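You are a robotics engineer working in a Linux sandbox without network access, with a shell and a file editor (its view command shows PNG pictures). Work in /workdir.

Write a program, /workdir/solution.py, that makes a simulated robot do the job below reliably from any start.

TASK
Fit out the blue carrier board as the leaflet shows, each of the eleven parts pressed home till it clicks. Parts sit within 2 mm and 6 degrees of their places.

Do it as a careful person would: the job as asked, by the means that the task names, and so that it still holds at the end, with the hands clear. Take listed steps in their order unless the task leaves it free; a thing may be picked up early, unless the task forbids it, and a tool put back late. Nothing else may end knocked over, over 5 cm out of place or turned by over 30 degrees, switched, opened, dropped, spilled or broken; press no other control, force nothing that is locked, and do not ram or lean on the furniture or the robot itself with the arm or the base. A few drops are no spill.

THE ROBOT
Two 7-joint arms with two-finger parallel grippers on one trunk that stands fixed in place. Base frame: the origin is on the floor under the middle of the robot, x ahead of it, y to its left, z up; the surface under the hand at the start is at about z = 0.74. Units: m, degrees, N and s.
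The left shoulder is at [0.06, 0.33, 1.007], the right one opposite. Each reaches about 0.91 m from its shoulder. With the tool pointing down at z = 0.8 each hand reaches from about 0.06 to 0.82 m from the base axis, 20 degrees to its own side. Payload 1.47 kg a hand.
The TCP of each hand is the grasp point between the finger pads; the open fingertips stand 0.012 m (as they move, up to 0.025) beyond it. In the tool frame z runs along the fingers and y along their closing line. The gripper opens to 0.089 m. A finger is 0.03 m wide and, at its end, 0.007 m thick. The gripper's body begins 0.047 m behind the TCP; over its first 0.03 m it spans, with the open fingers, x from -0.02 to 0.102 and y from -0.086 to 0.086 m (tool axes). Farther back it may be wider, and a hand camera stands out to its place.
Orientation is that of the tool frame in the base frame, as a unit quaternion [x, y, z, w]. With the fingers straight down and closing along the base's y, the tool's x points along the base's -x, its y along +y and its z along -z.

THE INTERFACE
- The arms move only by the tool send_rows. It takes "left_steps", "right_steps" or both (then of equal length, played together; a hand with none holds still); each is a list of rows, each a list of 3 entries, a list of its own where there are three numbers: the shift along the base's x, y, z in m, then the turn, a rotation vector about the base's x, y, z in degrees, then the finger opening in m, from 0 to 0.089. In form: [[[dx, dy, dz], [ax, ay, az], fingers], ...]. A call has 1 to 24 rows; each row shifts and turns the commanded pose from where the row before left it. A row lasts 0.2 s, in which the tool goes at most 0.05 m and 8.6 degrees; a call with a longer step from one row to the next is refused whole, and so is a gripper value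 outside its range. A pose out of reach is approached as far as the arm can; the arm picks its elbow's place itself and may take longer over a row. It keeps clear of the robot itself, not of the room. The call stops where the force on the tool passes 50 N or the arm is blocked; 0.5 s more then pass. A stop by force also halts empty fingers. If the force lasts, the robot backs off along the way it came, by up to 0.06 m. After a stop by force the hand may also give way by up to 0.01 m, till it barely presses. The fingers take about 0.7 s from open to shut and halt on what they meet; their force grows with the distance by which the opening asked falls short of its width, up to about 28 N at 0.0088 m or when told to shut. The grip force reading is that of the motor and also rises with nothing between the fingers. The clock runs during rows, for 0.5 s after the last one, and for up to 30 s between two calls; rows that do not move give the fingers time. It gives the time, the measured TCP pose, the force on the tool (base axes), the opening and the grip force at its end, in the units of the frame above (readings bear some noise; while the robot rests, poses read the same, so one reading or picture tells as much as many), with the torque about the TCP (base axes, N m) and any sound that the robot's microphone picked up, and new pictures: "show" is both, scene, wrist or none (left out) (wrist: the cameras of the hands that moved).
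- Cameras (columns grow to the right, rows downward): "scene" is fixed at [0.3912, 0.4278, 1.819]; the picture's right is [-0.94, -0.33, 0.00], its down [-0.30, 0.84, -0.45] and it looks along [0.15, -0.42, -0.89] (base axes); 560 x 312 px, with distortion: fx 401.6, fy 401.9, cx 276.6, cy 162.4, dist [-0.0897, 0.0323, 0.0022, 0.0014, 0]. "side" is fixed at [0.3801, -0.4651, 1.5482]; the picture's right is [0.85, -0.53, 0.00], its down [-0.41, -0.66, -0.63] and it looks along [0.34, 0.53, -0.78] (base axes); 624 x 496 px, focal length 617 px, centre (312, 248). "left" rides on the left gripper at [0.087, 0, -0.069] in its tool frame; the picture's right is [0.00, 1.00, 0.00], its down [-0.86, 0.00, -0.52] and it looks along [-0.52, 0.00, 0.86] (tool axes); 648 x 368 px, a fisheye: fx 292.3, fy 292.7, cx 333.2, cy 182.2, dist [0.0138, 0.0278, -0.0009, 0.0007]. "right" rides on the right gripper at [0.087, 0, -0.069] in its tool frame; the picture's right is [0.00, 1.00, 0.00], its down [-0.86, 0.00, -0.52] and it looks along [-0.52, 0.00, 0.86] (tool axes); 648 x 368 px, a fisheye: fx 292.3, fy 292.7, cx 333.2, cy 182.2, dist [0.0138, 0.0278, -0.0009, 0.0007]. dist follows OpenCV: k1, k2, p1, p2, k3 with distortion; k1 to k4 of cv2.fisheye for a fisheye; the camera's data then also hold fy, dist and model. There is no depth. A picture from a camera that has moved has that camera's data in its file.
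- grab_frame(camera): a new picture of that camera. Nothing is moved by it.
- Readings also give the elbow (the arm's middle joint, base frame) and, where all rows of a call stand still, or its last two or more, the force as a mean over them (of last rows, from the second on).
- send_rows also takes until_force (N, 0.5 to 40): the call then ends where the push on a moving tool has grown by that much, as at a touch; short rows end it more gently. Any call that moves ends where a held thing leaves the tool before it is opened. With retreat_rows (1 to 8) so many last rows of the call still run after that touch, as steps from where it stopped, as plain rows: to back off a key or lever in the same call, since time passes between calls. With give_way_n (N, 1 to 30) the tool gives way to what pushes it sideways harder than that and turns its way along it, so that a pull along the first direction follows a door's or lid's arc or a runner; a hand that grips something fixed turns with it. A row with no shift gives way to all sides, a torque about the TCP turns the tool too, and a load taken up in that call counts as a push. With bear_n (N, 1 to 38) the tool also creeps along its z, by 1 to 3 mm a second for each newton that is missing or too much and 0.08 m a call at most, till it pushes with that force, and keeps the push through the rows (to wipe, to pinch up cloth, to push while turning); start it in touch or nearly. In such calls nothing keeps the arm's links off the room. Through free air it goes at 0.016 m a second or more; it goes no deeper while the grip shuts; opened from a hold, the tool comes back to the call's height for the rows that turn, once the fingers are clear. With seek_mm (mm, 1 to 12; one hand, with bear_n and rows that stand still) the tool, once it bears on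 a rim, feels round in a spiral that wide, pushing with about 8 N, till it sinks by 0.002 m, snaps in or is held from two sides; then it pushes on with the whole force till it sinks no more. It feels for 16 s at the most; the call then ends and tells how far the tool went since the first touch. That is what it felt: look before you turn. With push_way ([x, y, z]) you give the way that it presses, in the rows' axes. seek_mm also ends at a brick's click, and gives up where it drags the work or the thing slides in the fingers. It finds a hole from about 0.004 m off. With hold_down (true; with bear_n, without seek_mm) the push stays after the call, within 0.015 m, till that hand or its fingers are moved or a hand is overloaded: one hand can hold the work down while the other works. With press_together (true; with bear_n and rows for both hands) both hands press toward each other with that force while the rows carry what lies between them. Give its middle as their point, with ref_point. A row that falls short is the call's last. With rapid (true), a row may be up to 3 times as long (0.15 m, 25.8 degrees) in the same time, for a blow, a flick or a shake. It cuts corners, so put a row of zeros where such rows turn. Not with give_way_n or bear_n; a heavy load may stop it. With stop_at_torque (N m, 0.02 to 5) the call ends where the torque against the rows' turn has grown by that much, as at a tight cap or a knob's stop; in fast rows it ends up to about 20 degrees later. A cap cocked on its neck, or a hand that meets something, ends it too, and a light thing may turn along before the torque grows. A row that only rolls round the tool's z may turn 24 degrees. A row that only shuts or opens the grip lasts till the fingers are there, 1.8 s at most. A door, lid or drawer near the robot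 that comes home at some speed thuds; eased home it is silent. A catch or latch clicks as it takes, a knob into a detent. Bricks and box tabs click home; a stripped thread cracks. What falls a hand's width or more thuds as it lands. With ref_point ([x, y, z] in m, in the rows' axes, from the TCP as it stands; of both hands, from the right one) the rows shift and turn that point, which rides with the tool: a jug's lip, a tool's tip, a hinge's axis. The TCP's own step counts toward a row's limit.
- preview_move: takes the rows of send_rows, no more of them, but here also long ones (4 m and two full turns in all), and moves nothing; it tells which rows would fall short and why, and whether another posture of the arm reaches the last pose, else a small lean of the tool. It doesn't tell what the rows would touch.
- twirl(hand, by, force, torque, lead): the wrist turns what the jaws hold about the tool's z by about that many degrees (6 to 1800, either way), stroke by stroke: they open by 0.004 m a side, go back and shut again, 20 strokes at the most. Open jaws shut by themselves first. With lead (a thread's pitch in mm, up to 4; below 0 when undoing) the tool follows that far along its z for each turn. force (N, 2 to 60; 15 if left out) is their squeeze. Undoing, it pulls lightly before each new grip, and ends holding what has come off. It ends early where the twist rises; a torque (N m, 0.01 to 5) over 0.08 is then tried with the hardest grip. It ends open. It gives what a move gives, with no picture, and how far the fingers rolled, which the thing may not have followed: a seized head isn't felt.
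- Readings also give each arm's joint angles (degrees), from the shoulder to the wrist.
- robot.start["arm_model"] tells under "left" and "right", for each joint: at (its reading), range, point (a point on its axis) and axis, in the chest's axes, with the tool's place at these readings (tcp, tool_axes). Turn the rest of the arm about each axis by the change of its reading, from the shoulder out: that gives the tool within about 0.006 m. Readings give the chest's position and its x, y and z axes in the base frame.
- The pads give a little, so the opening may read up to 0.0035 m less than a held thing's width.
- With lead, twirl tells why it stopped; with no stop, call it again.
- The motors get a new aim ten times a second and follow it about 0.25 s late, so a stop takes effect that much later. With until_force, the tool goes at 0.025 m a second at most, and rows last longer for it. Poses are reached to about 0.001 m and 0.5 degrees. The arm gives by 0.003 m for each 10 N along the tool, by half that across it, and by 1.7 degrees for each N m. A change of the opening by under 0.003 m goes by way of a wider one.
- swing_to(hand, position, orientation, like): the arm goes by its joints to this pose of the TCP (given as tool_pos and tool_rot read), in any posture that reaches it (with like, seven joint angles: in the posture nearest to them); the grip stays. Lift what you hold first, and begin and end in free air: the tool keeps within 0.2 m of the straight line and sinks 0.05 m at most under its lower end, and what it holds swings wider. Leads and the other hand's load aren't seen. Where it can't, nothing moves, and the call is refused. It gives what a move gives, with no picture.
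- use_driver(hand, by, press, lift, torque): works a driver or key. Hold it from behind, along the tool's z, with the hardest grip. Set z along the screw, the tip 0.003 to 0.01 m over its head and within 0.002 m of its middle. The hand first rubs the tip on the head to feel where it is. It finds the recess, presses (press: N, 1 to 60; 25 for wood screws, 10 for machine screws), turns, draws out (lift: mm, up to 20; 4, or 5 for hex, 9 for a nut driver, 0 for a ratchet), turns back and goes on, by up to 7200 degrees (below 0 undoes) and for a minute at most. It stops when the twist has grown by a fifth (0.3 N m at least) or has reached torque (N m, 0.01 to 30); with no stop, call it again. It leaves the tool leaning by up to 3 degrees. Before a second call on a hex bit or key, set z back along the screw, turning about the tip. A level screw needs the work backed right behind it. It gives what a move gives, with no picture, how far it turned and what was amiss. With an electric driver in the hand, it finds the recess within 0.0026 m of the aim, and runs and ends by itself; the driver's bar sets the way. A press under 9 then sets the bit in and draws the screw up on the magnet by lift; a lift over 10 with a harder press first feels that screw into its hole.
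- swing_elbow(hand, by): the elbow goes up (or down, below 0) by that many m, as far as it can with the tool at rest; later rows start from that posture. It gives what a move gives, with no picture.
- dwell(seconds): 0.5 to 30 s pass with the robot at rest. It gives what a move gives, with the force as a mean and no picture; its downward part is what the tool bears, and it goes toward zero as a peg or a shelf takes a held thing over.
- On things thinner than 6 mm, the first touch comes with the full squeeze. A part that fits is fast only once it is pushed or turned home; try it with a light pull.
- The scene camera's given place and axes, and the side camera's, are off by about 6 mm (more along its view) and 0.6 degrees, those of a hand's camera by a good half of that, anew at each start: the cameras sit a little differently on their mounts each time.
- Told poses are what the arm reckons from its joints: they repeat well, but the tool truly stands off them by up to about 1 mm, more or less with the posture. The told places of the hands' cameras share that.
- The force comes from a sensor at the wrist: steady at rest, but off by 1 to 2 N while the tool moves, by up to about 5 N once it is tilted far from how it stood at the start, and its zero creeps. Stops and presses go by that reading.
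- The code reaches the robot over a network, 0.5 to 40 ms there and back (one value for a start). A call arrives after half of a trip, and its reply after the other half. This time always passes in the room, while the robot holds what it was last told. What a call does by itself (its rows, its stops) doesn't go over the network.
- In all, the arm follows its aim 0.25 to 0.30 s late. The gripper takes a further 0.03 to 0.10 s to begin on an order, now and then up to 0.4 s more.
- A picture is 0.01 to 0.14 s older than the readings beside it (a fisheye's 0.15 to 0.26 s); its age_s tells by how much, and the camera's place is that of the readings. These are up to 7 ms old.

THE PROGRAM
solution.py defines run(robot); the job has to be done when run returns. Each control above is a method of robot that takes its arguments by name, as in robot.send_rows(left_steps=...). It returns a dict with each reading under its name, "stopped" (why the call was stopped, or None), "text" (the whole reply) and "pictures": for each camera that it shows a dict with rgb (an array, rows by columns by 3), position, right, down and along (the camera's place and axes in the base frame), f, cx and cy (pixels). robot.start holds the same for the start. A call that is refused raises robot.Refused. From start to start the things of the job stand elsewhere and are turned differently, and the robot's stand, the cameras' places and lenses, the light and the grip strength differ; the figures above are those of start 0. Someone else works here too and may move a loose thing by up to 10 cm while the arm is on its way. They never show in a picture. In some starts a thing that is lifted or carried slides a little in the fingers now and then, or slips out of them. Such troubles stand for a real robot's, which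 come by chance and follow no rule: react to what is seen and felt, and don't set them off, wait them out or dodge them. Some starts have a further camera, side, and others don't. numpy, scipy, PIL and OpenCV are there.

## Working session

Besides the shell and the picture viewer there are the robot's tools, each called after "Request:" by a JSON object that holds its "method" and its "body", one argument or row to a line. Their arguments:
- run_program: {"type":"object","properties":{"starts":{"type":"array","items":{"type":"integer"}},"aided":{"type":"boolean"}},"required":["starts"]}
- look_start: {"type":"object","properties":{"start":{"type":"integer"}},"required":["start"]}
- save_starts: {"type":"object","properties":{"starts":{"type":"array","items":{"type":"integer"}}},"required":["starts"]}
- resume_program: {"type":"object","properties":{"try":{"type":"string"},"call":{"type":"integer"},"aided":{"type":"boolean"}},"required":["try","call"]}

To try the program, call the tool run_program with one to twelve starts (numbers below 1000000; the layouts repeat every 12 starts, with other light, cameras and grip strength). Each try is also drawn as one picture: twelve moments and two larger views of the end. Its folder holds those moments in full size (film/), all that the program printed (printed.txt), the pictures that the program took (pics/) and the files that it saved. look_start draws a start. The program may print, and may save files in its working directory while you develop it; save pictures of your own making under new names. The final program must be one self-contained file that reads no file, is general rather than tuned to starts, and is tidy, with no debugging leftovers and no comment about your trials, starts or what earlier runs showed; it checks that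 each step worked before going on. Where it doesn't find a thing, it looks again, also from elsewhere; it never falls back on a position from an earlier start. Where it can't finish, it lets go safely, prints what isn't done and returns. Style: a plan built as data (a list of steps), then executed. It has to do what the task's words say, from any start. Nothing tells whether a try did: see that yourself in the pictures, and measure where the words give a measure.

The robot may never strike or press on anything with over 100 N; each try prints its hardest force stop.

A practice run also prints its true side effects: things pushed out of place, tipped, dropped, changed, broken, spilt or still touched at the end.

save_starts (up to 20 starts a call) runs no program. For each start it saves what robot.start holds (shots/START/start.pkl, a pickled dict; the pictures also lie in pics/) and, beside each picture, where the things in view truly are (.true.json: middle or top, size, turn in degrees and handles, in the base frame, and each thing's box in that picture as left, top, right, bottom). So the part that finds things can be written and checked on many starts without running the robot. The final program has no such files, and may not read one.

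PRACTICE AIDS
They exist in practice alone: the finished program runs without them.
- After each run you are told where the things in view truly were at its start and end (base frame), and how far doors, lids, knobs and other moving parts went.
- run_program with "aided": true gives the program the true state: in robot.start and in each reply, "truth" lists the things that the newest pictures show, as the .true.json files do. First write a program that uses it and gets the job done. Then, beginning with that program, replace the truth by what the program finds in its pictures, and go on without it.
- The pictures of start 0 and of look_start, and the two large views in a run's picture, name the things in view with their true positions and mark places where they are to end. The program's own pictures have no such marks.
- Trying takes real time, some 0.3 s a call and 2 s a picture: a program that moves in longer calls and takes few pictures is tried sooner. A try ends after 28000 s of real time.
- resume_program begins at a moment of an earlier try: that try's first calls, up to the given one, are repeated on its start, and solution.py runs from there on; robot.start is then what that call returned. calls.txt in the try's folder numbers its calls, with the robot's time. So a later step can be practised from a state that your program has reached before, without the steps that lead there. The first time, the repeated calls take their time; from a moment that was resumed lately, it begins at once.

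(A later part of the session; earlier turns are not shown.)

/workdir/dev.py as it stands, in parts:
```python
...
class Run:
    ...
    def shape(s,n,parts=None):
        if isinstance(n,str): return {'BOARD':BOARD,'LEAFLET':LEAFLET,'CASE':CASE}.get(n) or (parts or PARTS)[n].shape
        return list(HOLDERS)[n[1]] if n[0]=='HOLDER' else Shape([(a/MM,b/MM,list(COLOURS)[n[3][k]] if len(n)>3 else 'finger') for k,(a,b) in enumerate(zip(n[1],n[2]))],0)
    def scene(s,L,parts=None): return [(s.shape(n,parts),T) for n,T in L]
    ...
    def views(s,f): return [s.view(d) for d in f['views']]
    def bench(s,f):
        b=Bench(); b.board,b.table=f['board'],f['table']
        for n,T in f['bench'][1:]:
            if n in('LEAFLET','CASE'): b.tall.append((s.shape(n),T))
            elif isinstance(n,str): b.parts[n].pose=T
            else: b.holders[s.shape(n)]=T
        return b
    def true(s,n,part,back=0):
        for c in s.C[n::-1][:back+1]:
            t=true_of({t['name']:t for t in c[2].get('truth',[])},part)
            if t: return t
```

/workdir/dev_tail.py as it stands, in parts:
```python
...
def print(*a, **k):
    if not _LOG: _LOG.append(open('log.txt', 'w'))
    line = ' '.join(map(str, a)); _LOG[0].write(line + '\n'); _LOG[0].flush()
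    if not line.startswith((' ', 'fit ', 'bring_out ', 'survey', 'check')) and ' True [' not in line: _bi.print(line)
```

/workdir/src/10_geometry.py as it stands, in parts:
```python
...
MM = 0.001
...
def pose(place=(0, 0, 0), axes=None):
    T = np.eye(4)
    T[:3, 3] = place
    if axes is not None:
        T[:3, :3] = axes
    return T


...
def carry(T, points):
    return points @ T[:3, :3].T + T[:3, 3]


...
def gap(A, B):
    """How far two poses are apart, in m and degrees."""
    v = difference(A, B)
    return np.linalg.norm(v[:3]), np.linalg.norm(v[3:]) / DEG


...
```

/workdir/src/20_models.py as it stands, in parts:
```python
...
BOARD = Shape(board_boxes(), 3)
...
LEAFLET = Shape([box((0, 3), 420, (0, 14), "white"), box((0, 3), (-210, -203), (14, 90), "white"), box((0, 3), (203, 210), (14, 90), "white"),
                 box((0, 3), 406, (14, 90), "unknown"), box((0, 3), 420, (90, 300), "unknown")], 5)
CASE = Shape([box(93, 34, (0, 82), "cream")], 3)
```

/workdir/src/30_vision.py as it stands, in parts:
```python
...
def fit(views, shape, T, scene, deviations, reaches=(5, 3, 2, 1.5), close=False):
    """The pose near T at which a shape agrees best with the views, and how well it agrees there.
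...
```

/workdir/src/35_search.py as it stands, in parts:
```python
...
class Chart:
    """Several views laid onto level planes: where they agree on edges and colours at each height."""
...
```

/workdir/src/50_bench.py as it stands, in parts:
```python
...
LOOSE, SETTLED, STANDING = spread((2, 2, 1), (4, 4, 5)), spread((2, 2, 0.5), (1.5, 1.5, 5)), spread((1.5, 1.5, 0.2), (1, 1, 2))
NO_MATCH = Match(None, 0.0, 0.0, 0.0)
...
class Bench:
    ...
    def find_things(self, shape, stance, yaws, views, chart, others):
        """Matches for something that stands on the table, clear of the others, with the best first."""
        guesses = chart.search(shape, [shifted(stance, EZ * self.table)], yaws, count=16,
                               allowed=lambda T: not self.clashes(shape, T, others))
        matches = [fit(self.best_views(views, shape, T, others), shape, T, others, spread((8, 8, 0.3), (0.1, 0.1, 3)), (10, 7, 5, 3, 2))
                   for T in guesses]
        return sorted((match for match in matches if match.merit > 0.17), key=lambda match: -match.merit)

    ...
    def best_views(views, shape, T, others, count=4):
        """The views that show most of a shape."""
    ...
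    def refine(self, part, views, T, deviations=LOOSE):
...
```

View /workdir/v/a.png

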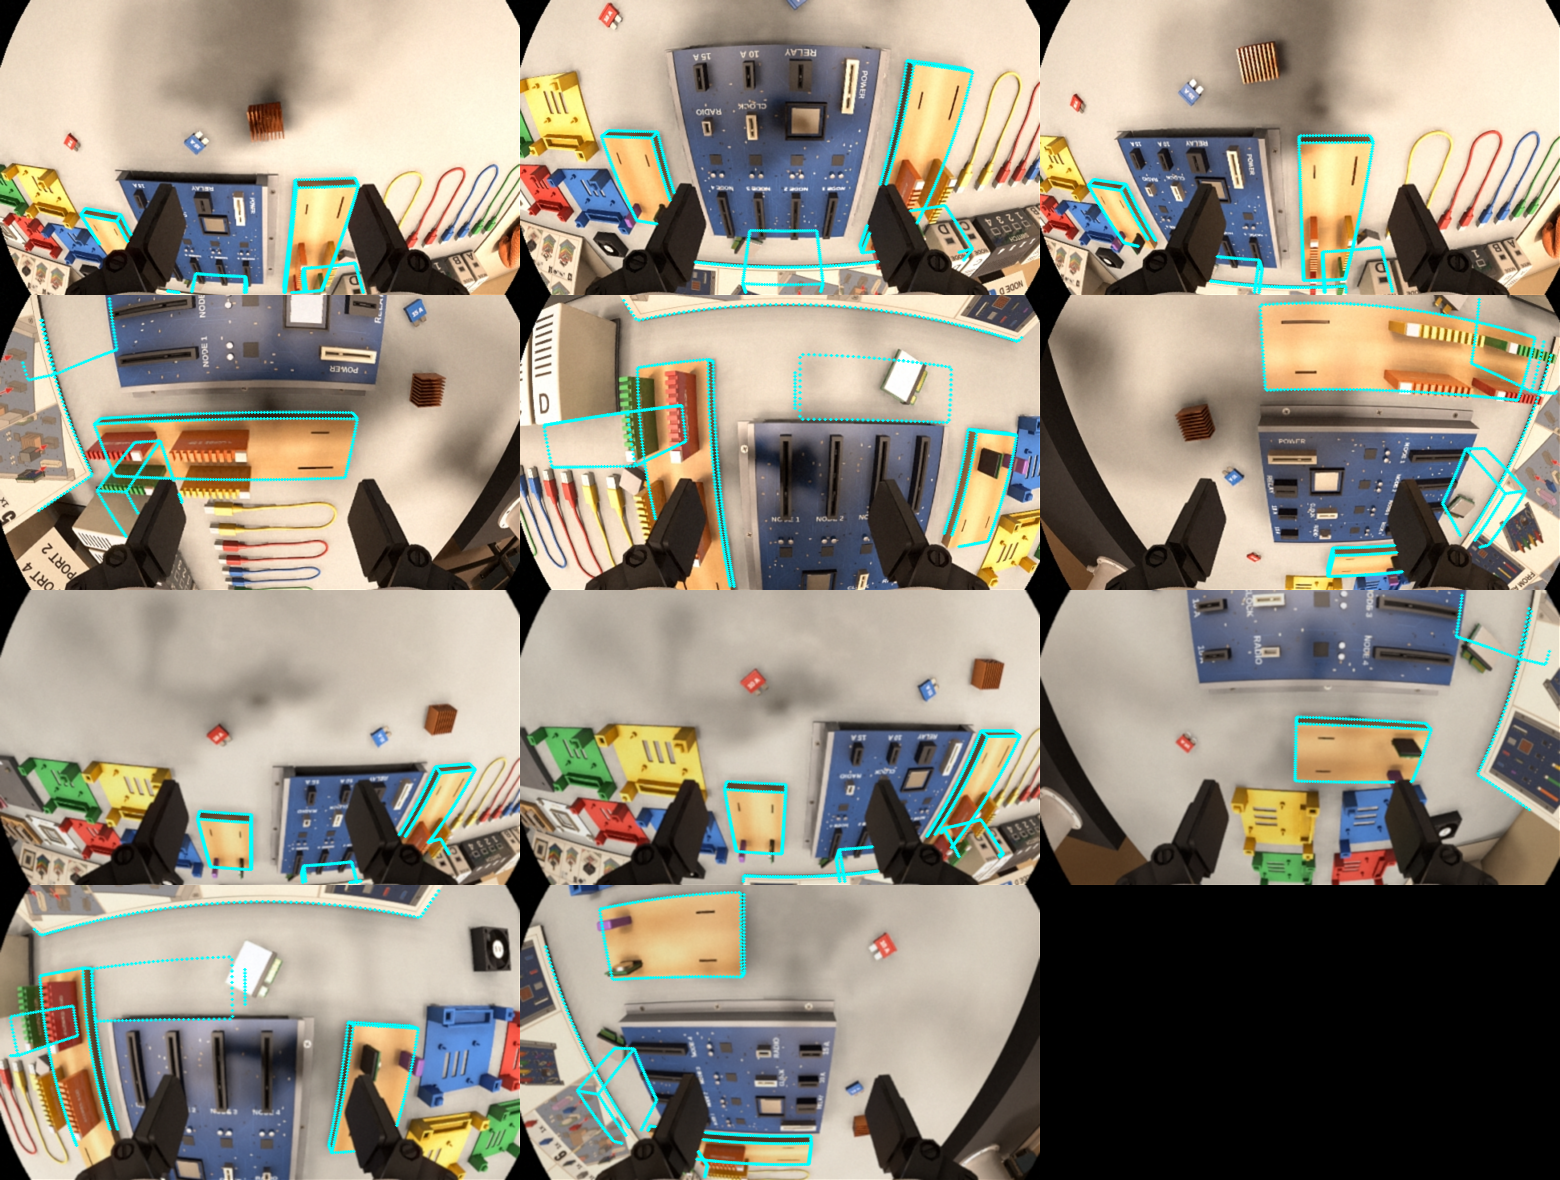

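```bash
cd /workdir && for d in runs/019* runs/020* runs/022*; do [ -f $d/log.txt ] || continue; echo "== $d"; grep -A2 -E "did not|not where|slipped|does not go|clicked but|looks different|no room" $d/log.txt | grep -v "^  " | grep -v "^--" | head -8 | cut -c1-110; done 2>/dev/null | head -120
```

```text
== runs/020_start101
the fingers did not get down to the power module
power module: 0.18 False [0.5853 0.0116 0.7451]
red module: 0.50 True [0.717  0.0539 0.7532]
== runs/020_start103
== runs/020_start104
== runs/020_start105
== runs/020_start106
== runs/020_start107
the fingers did not get down to the power module
power module: 0.30 True [0.6689 0.1839 0.7444]
the power module slipped in the fingers
power module: 0.29 True [0.3774 0.0606 0.7439]
== runs/020_start108
the cooler is not where it was
cooler: 0.42 True [0.4545 0.0987 0.7396]
the relay does not go home
relay: 0.28 False [0.384  0.0785 0.7509]
relay: 0.36 True [0.3839 0.078  0.7509]
== runs/020_start110
== runs/022_start200
== runs/022_start201
== runs/022_start202
the fingers did not close on the blue fuse
blue fuse: 0.62 True [ 0.7514 -0.152   0.7423]
== runs/022_start203
the fingers did not close on the cooler
cooler: 0.69 True [ 0.3721 -0.1037  0.7396]
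the power module slipped in the fingers
power module: 0.47 True [0.3774 0.0372 0.7446]
the blue fuse slipped in the fingers
blue fuse: 0.38 True [ 0.4939 -0.1     0.7734]
== runs/022_start204
the fingers did not close on the green module
green module: 0.11 False [ 0.5968 -0.4521  0.7793]
green module: 0.15 False [ 0.597  -0.4423  0.7795]
== runs/022_start205
== runs/022_start206
== runs/022_start207
the fingers did not close on the power module
power module: 0.55 True [0.3922 0.0503 0.7456]
== runs/022_start208
the fingers did not get down to the relay
relay: 0.00 False [0.7356 0.044  0.7469]
red module: 0.35 True [0.7198 0.1974 0.7531]
== runs/022_start209
the fingers did not close on the blue fuse
blue fuse: 0.00 False [ 0.7418 -0.0792  0.7422]
red module: 0.47 True [0.7171 0.0543 0.7532]
the fingers did not close on the blue fuse
blue fuse: 0.22 False [ 0.7142 -0.3569  0.7649]
red module: 0.52 True [0.7171 0.0542 0.7532]
the blue fuse is not where it was
blue fuse: 0.20 False [ 0.7121 -0.3585  0.7504]
== runs/022_start210
== runs/022_start211
the fingers did not get down to the red fuse
red fuse: 0.29 True [ 0.457  -0.0295  0.7423]
```

```bash
cd /workdir && cat > t_case.py <<'EOF'
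exec(open('/workdir/dev.py').read())
cv2.setNumThreads(1)
for run in sys.argv[1:]:
    R=Run(run); f=R.F[0]; b=R.bench(f); vs=R.views(f); b.tall=[t for t in b.tall if t[0] is LEAFLET]
    ch=Chart(vs,[(BOARD,b.board)],b.board[:3,3],0.56,2.5*MM)
    ms=b.find_things(CASE,pose(),range(0,180,3),vs,ch,b.scene())
    out=[]
    for m in ms[:5]:
        p=m.pose[:2,3]-b.board[:2,3]; yaw=(np.degrees(np.arctan2(m.pose[1,0],m.pose[0,0]))+45)%180-45
        ok=abs(yaw)<6 and abs(p[0]-0.17)<0.01 and p[1]>0.24
        out.append(f"{'T' if ok else 'F'}({p[0]:.2f},{p[1]:.2f},{yaw:.0f}) e{m.edges:.2f} c{m.colour:.2f} m{m.merit:.2f} v{m.evidence:.2f}")
    print(run[4:],' | '.join(out),flush=True)
EOF
export OMP_NUM_THREADS=1; (python3 t_case.py 022_start204 022_start205 022_start206 022_start207 022_start209 022_start200 020_start108 > /tmp/a.txt 2>&1 & python3 t_case.py 019_start97 020_start105 022_start201 022_start208 022_start210 022_start211 022_start203 > /tmp/b.txt 2>&1; wait); cat /tmp/a.txt /tmp/b.txt
```

```text
start204 F(0.11,0.20,93) e0.30 c0.84 m0.19 v0.12 | F(0.14,0.01,90) e0.28 c0.89 m0.18 v0.08
start205 T(0.17,0.25,0) e0.51 c0.75 m0.34 v0.24
start206 T(0.17,0.25,-0) e0.46 c0.73 m0.29 v0.23
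start207 T(0.17,0.25,-0) e0.39 c0.82 m0.26 v0.20 | F(0.14,0.27,90) e0.37 c0.81 m0.24 v0.17 | T(0.17,0.29,0) e0.34 c0.85 m0.22 v0.15
start209 T(0.17,0.25,0) e0.49 c0.72 m0.32 v0.25
start200 T(0.17,0.25,-4) e0.43 c0.80 m0.29 v0.21 | T(0.17,0.29,0) e0.35 c0.79 m0.22 v0.14
start108 T(0.17,0.25,1) e0.47 c0.82 m0.33 v0.20
start97 T(0.17,0.25,1) e0.58 c0.73 m0.40 v0.26
start105 T(0.17,0.25,1) e0.50 c0.83 m0.36 v0.28 | F(0.14,0.27,90) e0.36 c0.82 m0.23 v0.16 | T(0.17,0.29,-0) e0.33 c0.85 m0.21 v0.14
start201 T(0.17,0.25,0) e0.54 c0.82 m0.39 v0.32 | T(0.17,0.29,0) e0.33 c0.82 m0.21 v0.13
start208 T(0.17,0.25,-0) e0.44 c0.84 m0.30 v0.26 | T(0.17,0.29,1) e0.31 c0.84 m0.20 v0.11
start210 T(0.17,0.25,0) e0.49 c0.77 m0.33 v0.26 | T(0.17,0.29,0) e0.33 c0.79 m0.20 v0.13
start211 T(0.17,0.25,0) e0.47 c0.77 m0.31 v0.28 | T(0.17,0.29,1) e0.32 c0.77 m0.19 v0.12
start203 T(0.17,0.25,-0) e0.49 c0.79 m0.34 v0.26 | T(0.17,0.29,1) e0.33 c0.80 m0.20 v0.13
```

```bash
cd /workdir && cat > t_before.py <<'EOF'
"""for each later find: its evidence now, and how the same pose fares in the survey views"""
exec(open('/workdir/dev.py').read())
cv2.setNumThreads(1)
for run in sys.argv[1:]:
    R=Run(run); f0=R.F[0]; first=R.views(f0); firsts={f['part']:f['got'] for f in R.F if f['kind']=='find' and f['n']==f0['n']}
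    scene0=R.bench([f for f in R.F if f['n']==f0['n']][-1])
    for f in R.F:
        if f['kind']!='find' or f['n']==f0['n'] or f['got'] is None: continue
        b=R.bench(f); p=b.parts[f['part']]; T=f['got']
        if firsts[p.name] is not None and gap(T,firsts[p.name])[0]<0.015: continue
        m=b.refine(p,R.views(f),T)
        if m.evidence<0.1: continue
        others=scene0.scene(scene0.parts[p.name]); vs=b.best_views(first,p.shape,T,others)
        o=fit(vs,p.shape,T,others,LOOSE,(3,2,1.5)) if vs else NO_MATCH
        t=R.true(f['n'],p.name,70); lab='?' if t is None else 'T' if np.linalg.norm(carry(T,p.shape.middle)-t['centre'])<0.008 else 'F'
        print(run[4:],f['n'],f'{p.name:13s}',lab,T[:3,3].round(3),f'now e{m.edges:.2f} c{m.colour:.2f} m{m.merit:.2f} v{m.evidence:.2f} | before {len(vs)} e{o.edges:.2f} c{o.colour:.2f} m{o.merit:.2f} v{o.evidence:.2f} | {o.merit/m.merit:.2f}',flush=True)
EOF
export OMP_NUM_THREADS=1; (python3 t_before.py 022_start209 022_start204 022_start208 022_start203 022_start202 022_start207 022_start211 > /tmp/c.txt 2>&1 & python3 t_before.py 021_start111 021_start116 020_start101 020_start107 020_start108 > /tmp/d.txt 2>&1; wait); cat /tmp/c.txt | cut -c6- ; cat /tmp/d.txt | cut -c6- | awk '{k=$1$3$4$5; if (c[k]++<4) print}'
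```

```text
209 100 power module  ? [0.417 0.026 0.745] now e0.51 c0.58 m0.28 v0.38 | before 4 e0.01 c0.34 m0.00 v0.00 | 0.00
209 166 blue fuse     ? [ 0.654 -0.372  0.745] now e0.49 c0.79 m0.34 v0.23 | before 3 e0.53 c0.76 m0.36 v0.23 | 1.06
209 184 blue fuse     ? [ 0.713 -0.379  0.75 ] now e0.44 c0.59 m0.24 v0.17 | before 2 e0.58 c0.83 m0.43 v0.28 | 1.82
209 218 blue fuse     ? [ 0.714 -0.357  0.765] now e0.42 c0.62 m0.23 v0.22 | before 2 e0.37 c0.62 m0.20 v0.12 | 0.85
209 269 blue fuse     ? [ 0.655 -0.371  0.747] now e0.53 c0.76 m0.36 v0.25 | before 3 e0.52 c0.76 m0.36 v0.23 | 0.98
209 293 blue fuse     ? [ 0.712 -0.359  0.75 ] now e0.41 c0.61 m0.22 v0.16 | before 2 e0.55 c0.83 m0.40 v0.25 | 1.82
209 344 blue fuse     ? [ 0.653 -0.372  0.745] now e0.51 c0.81 m0.36 v0.25 | before 3 e0.51 c0.75 m0.34 v0.20 | 0.93
209 368 blue fuse     ? [ 0.705 -0.354  0.743] now e0.42 c0.60 m0.23 v0.20 | before 2 e0.49 c0.73 m0.31 v0.19 | 1.38
209 419 blue fuse     ? [ 0.654 -0.371  0.745] now e0.48 c0.80 m0.33 v0.23 | before 3 e0.50 c0.76 m0.34 v0.20 | 1.01
209 437 blue fuse     ? [ 0.71  -0.379  0.762] now e0.42 c0.52 m0.21 v0.20 | before 2 e0.50 c0.54 m0.26 v0.19 | 1.28
209 468 blue fuse     ? [ 0.717 -0.393  0.747] now e0.39 c0.70 m0.23 v0.17 | before 2 e0.37 c0.55 m0.18 v0.09 | 0.79
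209 519 blue fuse     ? [ 0.714 -0.369  0.748] now e0.50 c0.75 m0.33 v0.24 | before 2 e0.40 c0.59 m0.21 v0.11 | 0.63
209 550 blue fuse     ? [ 0.716 -0.371  0.777] now e0.41 c0.62 m0.22 v0.20 | before 2 e0.29 c0.61 m0.14 v0.08 | 0.64
209 601 blue fuse     ? [ 0.614 -0.324  0.77 ] now e0.44 c0.77 m0.29 v0.25 | before 4 e0.29 c0.80 m0.17 v0.10 | 0.58
209 645 blue fuse     ? [0.501 0.179 0.746] now e0.39 c0.93 m0.28 v0.19 | before 4 e0.03 c0.16 m0.00 v0.00 | 0.01
209 693 blue fuse     ? [0.527 0.176 0.745] now e0.70 c0.77 m0.53 v0.34 | before 4 e0.00 c0.15 m0.00 v0.00 | 0.00
209 727 blue fuse     ? [0.422 0.117 0.758] now e0.36 c0.82 m0.23 v0.18 | before 4 e0.03 c0.27 m0.00 v0.00 | 0.01
209 773 blue fuse     ? [0.514 0.181 0.745] now e0.70 c0.80 m0.54 v0.35 | before 4 e0.02 c0.14 m0.00 v0.00 | 0.00
209 807 blue fuse     ? [0.407 0.042 0.757] now e0.49 c0.72 m0.31 v0.18 | before 4 e0.01 c0.30 m0.00 v0.00 | 0.00
209 855 blue fuse     ? [0.485 0.178 0.745] now e0.81 c0.89 m0.70 v0.33 | before 4 e0.02 c0.15 m0.00 v0.00 | 0.00
209 1183 power module  ? [0.4   0.027 0.746] now e0.54 c0.73 m0.36 v0.40 | before 4 e0.01 c0.74 m0.00 v0.00 | 0.00
209 1271 blue fuse     ? [0.573 0.152 0.774] now e0.31 c0.88 m0.20 v0.15 | before 4 e0.17 c0.18 m0.03 v0.02 | 0.15
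209 1317 blue fuse     ? [0.519 0.171 0.746] now e0.65 c0.91 m0.54 v0.34 | before 4 e0.01 c0.15 m0.00 v0.00 | 0.00
209 1349 blue fuse     ? [0.555 0.161 0.751] now e0.33 c0.63 m0.17 v0.14 | before 4 e0.03 c0.27 m0.00 v0.00 | 0.03
209 1397 blue fuse     ? [0.5   0.196 0.745] now e0.70 c0.73 m0.50 v0.29 | before 4 e0.13 c0.16 m0.02 v0.01 | 0.04
209 1431 blue fuse     ? [0.617 0.326 0.744] now e0.64 c0.76 m0.46 v0.25 | before 4 e0.51 c0.74 m0.34 v0.28 | 0.73
209 1462 blue fuse     ? [0.622 0.382 0.746] now e0.35 c0.88 m0.23 v0.17 | before 4 e0.49 c0.95 m0.38 v0.29 | 1.62
209 1510 blue fuse     ? [0.619 0.382 0.745] now e0.65 c0.97 m0.56 v0.28 | before 4 e0.50 c0.95 m0.39 v0.31 | 0.70
209 1542 blue fuse     ? [0.623 0.367 0.745] now e0.32 c0.91 m0.22 v0.16 | before 4 e0.31 c0.78 m0.19 v0.14 | 0.86
209 1590 blue fuse     ? [0.619 0.365 0.744] now e0.46 c0.78 m0.31 v0.20 | before 4 e0.43 c0.82 m0.29 v0.26 | 0.95
209 1619 blue fuse     ? [0.622 0.339 0.744] now e0.35 c0.92 m0.24 v0.18 | before 4 e0.30 c0.84 m0.18 v0.12 | 0.78
209 1667 blue fuse     ? [0.622 0.334 0.743] now e0.55 c0.93 m0.43 v0.28 | before 4 e0.53 c0.92 m0.41 v0.33 | 0.94
209 1699 blue fuse     ? [0.524 0.199 0.762] now e0.45 c0.77 m0.29 v0.16 | before 4 e0.08 c0.20 m0.01 v0.00 | 0.04
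209 1747 blue fuse     ? [0.526 0.186 0.745] now e0.69 c0.71 m0.48 v0.31 | before 4 e0.04 c0.15 m0.00 v0.00 | 0.01
209 1776 blue fuse     ? [0.496 0.116 0.754] now e0.35 c0.60 m0.18 v0.14 | before 4 e0.03 c0.21 m0.00 v0.00 | 0.02
209 1824 blue fuse     ? [0.521 0.187 0.746] now e0.60 c0.74 m0.41 v0.23 | before 4 e0.04 c0.14 m0.00 v0.00 | 0.01
209 1853 blue fuse     ? [0.574 0.155 0.774] now e0.34 c0.86 m0.22 v0.17 | before 4 e0.17 c0.17 m0.03 v0.01 | 0.13
209 1901 blue fuse     ? [0.524 0.187 0.745] now e0.64 c0.71 m0.44 v0.26 | before 4 e0.04 c0.15 m0.00 v0.00 | 0.01
209 1930 blue fuse     ? [0.575 0.156 0.774] now e0.33 c0.86 m0.21 v0.16 | before 4 e0.15 c0.18 m0.03 v0.01 | 0.13
209 1978 blue fuse     ? [0.517 0.19  0.745] now e0.62 c0.74 m0.43 v0.25 | before 4 e0.04 c0.14 m0.00 v0.00 | 0.01
209 2007 blue fuse     ? [0.619 0.324 0.744] now e0.57 c0.80 m0.41 v0.24 | before 4 e0.49 c0.74 m0.32 v0.26 | 0.78
209 2055 blue fuse     ? [0.525 0.187 0.745] now e0.67 c0.75 m0.48 v0.31 | before 4 e0.04 c0.15 m0.00 v0.00 | 0.01
204 95 power module  ? [ 0.867 -0.139  0.738] now e0.31 c0.62 m0.16 v0.11 | before 4 e0.37 c0.61 m0.19 v0.15 | 1.21
204 147 power module  ? [ 0.87  -0.138  0.738] now e0.43 c0.64 m0.24 v0.17 | before 4 e0.38 c0.60 m0.20 v0.16 | 0.84
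204 189 red module    ? [ 0.427 -0.02   0.743] now e0.63 c0.76 m0.45 v0.51 | before 4 e0.01 c0.02 m0.00 v0.00 | 0.00
204 326 green module  ? [ 0.555 -0.347  0.77 ] now e0.32 c0.76 m0.19 v0.11 | before 4 e0.22 c0.66 m0.11 v0.07 | 0.56
204 346 green module  ? [ 0.602 -0.436  0.774] now e0.28 c0.64 m0.14 v0.11 | before 4 e0.25 c0.57 m0.11 v0.07 | 0.79
204 414 green module  ? [ 0.604 -0.404  0.77 ] now e0.27 c0.75 m0.15 v0.11 | before 3 e0.21 c0.53 m0.09 v0.05 | 0.58
204 480 green module  ? [ 0.576 -0.354  0.769] now e0.33 c0.70 m0.19 v0.11 | before 3 e0.19 c0.66 m0.09 v0.04 | 0.47
204 500 green module  ? [ 0.602 -0.428  0.777] now e0.29 c0.64 m0.14 v0.11 | before 4 e0.30 c0.41 m0.11 v0.08 | 0.78
204 550 green module  ? [ 0.544 -0.343  0.755] now e0.36 c0.51 m0.16 v0.11 | before 3 e0.20 c0.24 m0.04 v0.02 | 0.27
204 570 green module  ? [ 0.528 -0.438  0.742] now e0.30 c0.76 m0.17 v0.13 | before 3 e0.25 c0.48 m0.10 v0.05 | 0.55
204 602 green module  ? [ 0.597 -0.452  0.779] now e0.29 c0.64 m0.15 v0.11 | before 3 e0.35 c0.42 m0.14 v0.10 | 0.95
204 646 green module  ? [ 0.597 -0.442  0.78 ] now e0.44 c0.61 m0.24 v0.15 | before 3 e0.40 c0.50 m0.19 v0.14 | 0.78
204 664 green module  ? [ 0.62  -0.434  0.747] now e0.28 c0.78 m0.16 v0.12 | before 4 e0.25 c0.62 m0.12 v0.07 | 0.72
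204 714 green module  ? [ 0.597 -0.433  0.782] now e0.44 c0.41 m0.18 v0.11 | before 3 e0.38 c0.42 m0.16 v0.12 | 0.85
204 732 green module  ? [ 0.604 -0.434  0.78 ] now e0.29 c0.60 m0.14 v0.10 | before 3 e0.33 c0.41 m0.13 v0.09 | 0.94
204 868 green module  ? [ 0.581 -0.344  0.773] now e0.32 c0.68 m0.17 v0.12 | before 4 e0.24 c0.73 m0.13 v0.08 | 0.72
204 888 green module  ? [ 0.597 -0.433  0.777] now e0.30 c0.66 m0.15 v0.12 | before 3 e0.40 c0.49 m0.19 v0.15 | 1.21
208 160 relay         ? [ 0.425 -0.11   0.747] now e0.49 c0.93 m0.38 v0.40 | before 4 e0.01 c0.90 m0.00 v0.00 | 0.01
208 198 red fuse      ? [ 0.413 -0.173  0.742] now e0.64 c0.71 m0.44 v0.47 | before 4 e0.02 c0.28 m0.00 v0.00 | 0.01
208 628 red fuse      ? [0.391 0.004 0.741] now e0.62 c0.69 m0.42 v0.44 | before 4 e0.14 c0.27 m0.03 v0.01 | 0.07
203 98 blue fuse     ? [0.372 0.137 0.742] now e0.70 c0.72 m0.50 v0.56 | before 4 e0.02 c0.28 m0.00 v0.00 | 0.00
203 270 cooler        ? [ 0.372 -0.104  0.739] now e0.66 c0.69 m0.45 v0.69 | before 4 e0.00 c0.01 m0.00 v0.00 | 0.00
203 459 power module  ? [0.377 0.037 0.746] now e0.56 c0.64 m0.34 v0.47 | before 4 e0.01 c0.34 m0.00 v0.00 | 0.00
203 589 blue fuse     ? [ 0.494 -0.1    0.773] now e0.56 c0.94 m0.45 v0.37 | before 4 e0.22 c0.52 m0.09 v0.04 | 0.19
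202 446 blue fuse     ? [ 0.751 -0.152  0.742] now e0.71 c0.82 m0.56 v0.62 | before 4 e0.02 c0.30 m0.00 v0.00 | 0.00
202 481 blue fuse     ? [ 0.393 -0.006  0.741] now e0.64 c0.69 m0.43 v0.46 | before 4 e0.01 c0.31 m0.00 v0.00 | 0.00
202 575 red fuse      ? [0.4   0.006 0.741] now e0.65 c0.67 m0.43 v0.46 | before 4 e0.00 c0.22 m0.00 v0.00 | 0.00
207 99 power module  ? [ 0.409 -0.031  0.745] now e0.59 c0.80 m0.43 v0.53 | before 4 e0.00 c0.76 m0.00 v0.00 | 0.00
207 416 power module  ? [0.392 0.05  0.745] now e0.60 c0.87 m0.47 v0.55 | before 4 e0.05 c0.75 m0.02 v0.00 | 0.03
211 103 power module  ? [ 0.385 -0.013  0.746] now e0.54 c0.79 m0.38 v0.46 | before 4 e0.00 c0.76 m0.00 v0.00 | 0.00
211 485 blue fuse     ? [ 0.375 -0.006  0.742] now e0.60 c0.72 m0.41 v0.42 | before 4 e0.00 c0.30 m0.00 v0.00 | 0.00
211 618 red fuse      ? [ 0.389 -0.007  0.742] now e0.57 c0.67 m0.36 v0.36 | before 4 e0.00 c0.22 m0.00 v0.00 | 0.00
111 101 red module    T [0.662 0.156 0.76 ] now e0.58 c0.73 m0.40 v0.43 | before 4 e0.07 c0.07 m0.01 v0.00 | 0.01
111 196 yellow module T [0.637 0.112 0.747] now e0.62 c0.57 m0.36 v0.42 | before 4 e0.15 c0.04 m0.01 v0.00 | 0.02
111 231 yellow module T [ 0.389 -0.037  0.743] now e0.49 c0.61 m0.28 v0.30 | before 4 e0.01 c0.02 m0.00 v0.00 | 0.00
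111 324 green module  T [0.705 0.145 0.743] now e0.62 c0.61 m0.38 v0.43 | before 4 e0.13 c0.02 m0.00 v0.00 | 0.01
111 445 orange module T [0.568 0.07  0.764] now e0.58 c0.71 m0.39 v0.42 | before 4 e0.11 c0.01 m0.00 v0.00 | 0.00
111 597 cooler        T [0.273 0.002 0.756] now e0.60 c0.86 m0.47 v0.38 | before 2 e0.01 c0.01 m0.00 v0.00 | 0.00
111 617 cooler        T [0.273 0.002 0.757] now e0.53 c0.68 m0.34 v0.34 | before 2 e0.01 c0.01 m0.00 v0.00 | 0.00
111 643 cooler        T [0.273 0.002 0.757] now e0.54 c0.65 m0.33 v0.34 | before 2 e0.01 c0.01 m0.00 v0.00 | 0.00
111 697 cooler        T [0.272 0.002 0.757] now e0.60 c0.86 m0.46 v0.38 | before 2 e0.01 c0.01 m0.00 v0.00 | 0.00
111 717 cooler        T [0.273 0.002 0.757] now e0.52 c0.67 m0.33 v0.33 | before 2 e0.01 c0.01 m0.00 v0.00 | 0.00
111 1842 radio         T [ 0.513 -0.12   0.744] now e0.49 c0.85 m0.35 v0.36 | before 4 e0.01 c0.11 m0.00 v0.00 | 0.00
111 1931 clock         F [0.538 0.045 0.766] now e0.46 c0.53 m0.24 v0.16 | before 4 e0.18 c0.28 m0.04 v0.02 | 0.19
111 1985 clock         T [ 0.607 -0.111  0.743] now e0.40 c0.56 m0.20 v0.17 | before 4 e0.06 c0.61 m0.02 v0.00 | 0.08
111 2005 clock         F [0.705 0.014 0.746] now e0.47 c0.58 m0.26 v0.12 | before 4 e0.14 c0.37 m0.04 v0.02 | 0.15
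111 2055 clock         T [ 0.607 -0.111  0.741] now e0.38 c0.65 m0.21 v0.17 | before 4 e0.04 c0.61 m0.01 v0.00 | 0.06
111 2075 clock         T [ 0.607 -0.111  0.742] now e0.36 c0.53 m0.17 v0.13 | before 4 e0.05 c0.61 m0.01 v0.00 | 0.08
111 2097 clock         F [0.705 0.013 0.746] now e0.55 c0.54 m0.30 v0.15 | before 4 e0.14 c0.37 m0.04 v0.02 | 0.13
111 2151 clock         T [ 0.607 -0.111  0.742] now e0.40 c0.54 m0.20 v0.17 | before 4 e0.05 c0.61 m0.02 v0.00 | 0.08
111 2171 clock         F [0.705 0.001 0.746] now e0.58 c0.52 m0.31 v0.19 | before 4 e0.13 c0.39 m0.04 v0.01 | 0.11
111 2221 clock         F [ 0.789 -0.299  0.743] now e0.39 c0.71 m0.23 v0.20 | before 3 e0.35 c0.70 m0.20 v0.15 | 0.87
111 2337 clock         F [ 0.705 -0.     0.745] now e0.51 c0.49 m0.26 v0.14 | before 4 e0.26 c0.45 m0.10 v0.06 | 0.39
111 2665 clock         F [0.705 0.029 0.76 ] now e0.50 c0.58 m0.28 v0.13 | before 4 e0.15 c0.37 m0.04 v0.02 | 0.16
111 2715 clock         F [ 0.789 -0.299  0.742] now e0.39 c0.70 m0.23 v0.19 | before 3 e0.35 c0.70 m0.20 v0.15 | 0.88
111 2881 clock         F [ 0.789 -0.3    0.742] now e0.37 c0.71 m0.22 v0.18 | before 3 e0.35 c0.70 m0.20 v0.14 | 0.90
111 3309 clock         F [0.717 0.349 0.76 ] now e0.54 c0.47 m0.26 v0.20 | before 2 e0.41 c0.42 m0.17 v0.12 | 0.66
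116 103 red module    T [0.671 0.052 0.764] now e0.59 c0.82 m0.44 v0.48 | before 4 e0.12 c0.02 m0.00 v0.00 | 0.01
116 200 yellow module T [0.578 0.052 0.761] now e0.57 c0.50 m0.30 v0.30 | before 4 e0.27 c0.01 m0.01 v0.01 | 0.03
116 297 green module  T [0.703 0.108 0.757] now e0.63 c0.66 m0.41 v0.50 | before 4 e0.29 c0.05 m0.02 v0.01 | 0.06
116 328 green module  T [0.703 0.108 0.757] now e0.62 c0.61 m0.38 v0.42 | before 4 e0.28 c0.05 m0.02 v0.01 | 0.06
116 359 green module  T [0.703 0.108 0.757] now e0.62 c0.61 m0.38 v0.43 | before 4 e0.28 c0.05 m0.02 v0.02 | 0.06
116 405 green module  T [0.703 0.107 0.757] now e0.61 c0.71 m0.41 v0.44 | before 4 e0.28 c0.05 m0.02 v0.01 | 0.06
116 570 orange module F [0.715 0.107 0.757] now e0.29 c0.88 m0.18 v0.15 | before 4 e0.26 c0.77 m0.14 v0.05 | 0.80
116 676 orange module F [0.73  0.144 0.77 ] now e0.29 c0.80 m0.17 v0.14 | before 4 e0.29 c0.46 m0.12 v0.05 | 0.69
116 724 orange module F [0.737 0.138 0.757] now e0.27 c0.74 m0.15 v0.11 | before 4 e0.33 c0.65 m0.18 v0.11 | 1.17
116 745 orange module F [0.73  0.105 0.756] now e0.30 c0.87 m0.19 v0.16 | before 3 e0.35 c0.69 m0.20 v0.09 | 1.04
116 2341 cooler        T [ 0.531 -0.003  0.764] now e0.69 c0.61 m0.44 v0.66 | before 4 e0.11 c0.01 m0.00 v0.00 | 0.00
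116 2410 radio         T [ 0.564 -0.19   0.761] now e0.42 c0.67 m0.24 v0.23 | before 4 e0.09 c0.03 m0.00 v0.00 | 0.02
116 2504 clock         T [ 0.627 -0.179  0.757] now e0.49 c0.68 m0.30 v0.30 | before 4 e0.10 c0.13 m0.01 v0.01 | 0.04
116 2553 clock         T [ 0.627 -0.179  0.756] now e0.49 c0.60 m0.28 v0.26 | before 4 e0.13 c0.12 m0.02 v0.01 | 0.06
116 2573 clock         T [ 0.627 -0.179  0.757] now e0.44 c0.67 m0.26 v0.25 | before 4 e0.10 c0.13 m0.01 v0.01 | 0.05
116 2625 clock         T [ 0.627 -0.179  0.757] now e0.48 c0.65 m0.28 v0.28 | before 4 e0.11 c0.13 m0.01 v0.01 | 0.05
101 143 power module  F [0.761 0.078 0.745] now e0.36 c0.91 m0.24 v0.13 | before 3 e0.22 c0.90 m0.13 v0.06 | 0.55
101 159 power module  F [0.645 0.001 0.759] now e0.36 c0.78 m0.23 v0.14 | before 4 e0.11 c0.89 m0.05 v0.03 | 0.24
101 247 power module  T [0.418 0.024 0.745] now e0.49 c0.57 m0.27 v0.35 | before 4 e0.01 c0.36 m0.00 v0.00 | 0.00
101 295 power module  T [0.418 0.024 0.745] now e0.58 c0.65 m0.37 v0.49 | before 4 e0.01 c0.36 m0.00 v0.00 | 0.00
101 332 blue fuse     T [0.425 0.121 0.742] now e0.65 c0.45 m0.33 v0.33 | before 4 e0.01 c0.26 m0.00 v0.00 | 0.00
107 100 blue fuse     T [0.371 0.136 0.742] now e0.66 c0.70 m0.46 v0.50 | before 4 e0.01 c0.27 m0.00 v0.00 | 0.00
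107 458 power module  T [0.377 0.061 0.744] now e0.51 c0.61 m0.29 v0.39 | before 4 e0.01 c0.32 m0.00 v0.00 | 0.00
108 85 power module  T [ 0.441 -0.026  0.745] now e0.57 c0.77 m0.40 v0.49 | before 4 e0.00 c0.76 m0.00 v0.00 | 0.00
108 246 cooler        T [0.455 0.099 0.739] now e0.60 c0.74 m0.42 v0.65 | before 4 e0.57 c0.80 m0.41 v0.61 | 0.98
108 376 relay         T [0.416 0.074 0.747] now e0.48 c0.93 m0.37 v0.39 | before 4 e0.05 c0.81 m0.02 v0.00 | 0.04
108 601 relay         T [0.384 0.079 0.75 ] now e0.43 c0.79 m0.28 v0.27 | before 4 e0.01 c0.93 m0.00 v0.00 | 0.00
108 644 relay         T [0.384 0.078 0.751] now e0.46 c0.98 m0.36 v0.28 | before 4 e0.01 c0.92 m0.00 v0.00 | 0.00
```

```bash
cd /workdir && sed -n 38,50p runs/022_start204/log.txt | cut -c1-150; echo ====208; sed -n 14,45p runs/022_start208/log.txt | cut -c1-150; echo ====211; grep -A22 "^fit red fuse" runs/022_start211/log.txt | cut -c1-150; echo ====203; grep -B6 -A8 "slipped" runs/022_start203/log.txt | cut -c1-150; echo ===209;  grep -B8 -A4 "power module slipped" runs/022_start209/log.txt | cut -c1-150
```

```text
fit red module
  [call 147 t 250 real 1186]
  seen from above: 0.64 0.88 0.64 0.88 [ 0.2 -0.4 -0.  -0.3 -0.3 -0.2]
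  left grip put_down 1.0 play 7 [ 0.4  0.3  0.8  0.1 -0.1  0.1]
  width 65.7 66.0 [0.4 0.  1.7]
red module: 0.52 True [ 0.4275 -0.0203  0.7433]
  seen from above: 0.71 0.71 0.71 0.71 [-0.4 -0.2  0.   0.5  0.6 -0.3]
  left grip hand_over 0.5 play 7 [-0.2  0.9  0.7  0.2  0.1 -0.1]
  width 65.7 66.0 [0.1 0.2 0.1]
  in the giving hand: 0.65 0.45 [-0.   0.3 -1.  -1.1 -0.1 -0.1]
  right grip press_home 1.3 play 7 [ 0.2  0.5 -0.3 -0.   0.2  0.1]
  width 8.0 8.4 [-0.5  0.1  0.3]
  face on: 0.61 0.37 [-0.  -0.  -0.1 -0.   0.   0.1]
====208
bring_out cooler
  [call 61 t 70 real 572]
bring_out relay
  [call 61 t 70 real 577]
  seen from above: 0.70 0.90 0.70 0.90 [-0.8  0.5 -0.  -1.2 -0.3 -0.5]
  left grip put_down 0.7 play 7 [-5.8  2.7 18.9 -0.   0.1  0.2]
the fingers did not get down to the relay
relay: 0.00 False [0.7356 0.044  0.7469]
red module: 0.35 True [0.7198 0.1974 0.7531]
yellow module: 0.39 True [0.6265 0.2425 0.7531]
green module: 0.35 True [0.7214 0.239  0.7531]
orange module: 0.38 True [0.6249 0.2008 0.7531]
clock: 0.24 True [ 0.6774 -0.0796  0.7531]
radio: 0.27 True [ 0.6798 -0.1215  0.7531]
relay: 0.31 True [0.7357 0.0438 0.7469]
  seen from above: 0.69 0.65 0.69 0.65 [-0.3  0.2 -0.  -0.9  0.1 -0.1]
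  left grip put_down 1.0 play 4 [-0.   0.2  0.3  0.   0.1  0.2]
  width 22.6 23.2 [0.  0.3 0.2]
relay: 0.39 True [ 0.4247 -0.1101  0.7469]
bring_out power module
  [call 160 t 261 real 836]
bring_out blue fuse
  [call 160 t 261 real 836]
bring_out red fuse
  [call 160 t 261 real 836]
  seen from above: 0.72 0.70 0.72 0.70 [ 0.   0.4 -0.  -0.2 -0.3  0.2]
  left grip put_down 1.9 play 4 [ 0.2  0.3  1.  -0.1  0.1 -0.1]
  width 19.2 19.2 [0.  0.1 0.8]
red fuse: 0.47 True [ 0.4127 -0.1731  0.7421]
fit red module
  [call 198 t 329 real 920]
  seen from above: 0.75 0.79 0.75 0.79 [-0.5  0.4  0.   0.1 -0.2  0.1]
====211
fit red fuse
  [call 540 t 752 real 1568]
  seen from above: 0.61 0.61 0.61 0.61 [ 0.3  0.9 -0.   0.3  0.  -0. ]
  left grip put_down 3.9 play 4 [ 1.  -0.3 19.5  0.   0.1  0.1]
the fingers did not get down to the red fuse
red fuse: 0.29 True [ 0.457  -0.0295  0.7423]
  seen from above: 0.63 0.44 0.63 0.44 [ 0.3  1.  -0.   0.1 -0.  -0.2]
  left grip put_down 4.4 play 2 [ 0.2  0.6  0.3  0.2 -0.   0.2]
  width 20.2 19.6 [-0.5  0.2 -0.3]
red fuse: 0.36 True [ 0.3893 -0.007   0.7423]
  seen from above: 0.75 0.66 0.75 0.66 [-0.3 -0.2 -0.  -0.3 -0.2 -0.7]
  left grip hand_over 2.0 play 7 [ 0.8  0.1 -0.1 -0.1  0.1 -0. ]
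  width 18.3 18.5 [-0.7 -0.5 -0.1]
  in the giving hand: 0.66 0.50 [-0.  -0.5 -2.9  0.3 -0.   0. ]
  right grip press_home 1.1 play 7 [-0.3  0.3  0.6  0.1  0.1  0. ]
  width 6.0 5.9 [-0.2 -0.3  0.1]
  face on: 0.57 0.84 [-0.2  0.   0.3  0.  -0.2 -0. ]
  aim: board 0.49 [-0.5 -0.3  0.5 -0.   0.   0. ]
     [0.1 2.3 2.2] [-0.   0.7  6.7  0.2 -0.2  0. ] [] 5.9
     [-0.2  2.1  4.4] [ 0.2  0.8  5.7  0.2 -0.2  0. ] [] 5.9
     [0.1 1.3 6.9] [ 0.3  1.   5.2  0.1  0.1 -0.1] [] 5.9
     [1.1 1.8 8.6] [ 0.2  0.9  4.2  0.2 -0.2  0. ] [] 5.9
     [ 0.2  1.2 10.9] [ 0.2  0.8  3.6  0.2 -0.2  0. ] [] 5.9
====203
  relay seated: 0.58 0.48 [ 0.   0.1 -0.5  0.7 -0.9  0.3]
fit power module
  [call 420 t 552 real 1256]
  seen from above: 0.63 0.73 0.69 0.71 [-0.3 -0.2  0.  -1.7  5.9  2. ]
  left grip put_down 1.5 play 7 [ 0.5 -0.9  2.1  0.2 -0.1 -0.3]
  width 47.3 46.8 [ 0.1 -0.2  0.2]
the power module slipped in the fingers
power module: 0.47 True [0.3774 0.0372 0.7446]
  seen from above: 0.55 0.68 0.55 0.68 [ 0.2  0.4  0.  -1.7  0.5  0.2]
  right grip hand_over 0.5 play 7 [ 0.2 -0.8  0.2 -0.2 -0.1 -0. ]
  width 42.0 42.0 [-0.1  0.1  2.7]
  in the giving hand: 0.43 0.36 [-0.   1.6 -0.2  4.5  0.  -0.1]
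  left grip press_home 0.4 play 7 [ 0.1 -0.4  0.5 -0.  -0.1  0.2]
  width 11.5 12.8 [-0.1  1.1  0.7]
  face on: 0.48 0.37 [ 0.3 -0.  -0.4 -0.  -0.2 -0. ]
--
  width 6.0 6.4 [-0.4  5.1  0.6]
  face on: 0.61 0.75 [-0.  -0.  -7.4  0.1 -0.2  0. ]
  aim: board 0.69 [-0.3 -0.2 -0.1  0.  -0.  -0. ]
     [0.2 0.1 2.3] [ 0.2  0.3  4.9 -0.2 -0.1  0. ] [] 6.0
     [0.7 0.8 3.7] [-0.4 -0.   3.6 -0.1 -0.2  0. ] [] 6.0
     [0.4 0.  6.7] [-0.5 -0.2  3.1  0.   0.2 -0.1] [] 6.0
the blue fuse slipped in the fingers
blue fuse: 0.38 True [ 0.4939 -0.1     0.7734]
  seen from above: 0.50 0.91 0.63 0.91 [-0.1  1.2  0.   4.5  0.   2.1]
  left grip press_home 0.6 play 7 [ 0.3 -0.8  0.4  0.   0.1 -0.1]
  width 6.0 6.4 [ 0.2 -0.3  0.4]
  aim: board 0.66 [-0.7  0.2  0.2  0.1 -0.   0. ]
     [0.  0.4 2. ] [ 0.7  0.3  6.4  0.  -0.   0.1] [] 6.0
     [0.2 0.4 4. ] [ 0.3  0.2  5.7 -0.1 -0.3  0.1] [] 6.0
     [ 1.5 -0.4  6.7] [ 0.5 -0.   5.1  0.  -0.   0.1] [] 6.0
===209
     [ 1.5  2.  13. ] [-0.4 -0.3  4.3  0.2 -0.1  0.1] ['heard: snap'] 15.7
  relay seated: 0.69 0.29 [ 0.1  0.  -1.6 -0.1  1.3 -0. ]
fit power module
  [call 1145 t 1948 real 3709]
  seen from above: 0.45 0.62 0.47 0.61 [ 0.5  1.1  0.   1.4 -0.3 -0.6]
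  left grip hand_over 0.5 play 7 [ 0.4 -0.6 -0.1 -0.1  0.1  0.1]
  width 42.0 42.0 [ 0.   0.5 -0.2]
   #1159 send_rows: heard: thud
the power module slipped in the fingers
power module: 0.40 True [0.3998 0.0266 0.7457]
  seen from above: 0.58 0.59 0.58 0.59 [-0.2  0.4  0.  -0.1  0.4  0.4]
  left grip hand_over 0.5 play 7 [ 0.4 -0.1  0.3  0.1 -0.2  0.1]
  width 42.0 42.0 [ 0.1  0.2 -0.4]
```

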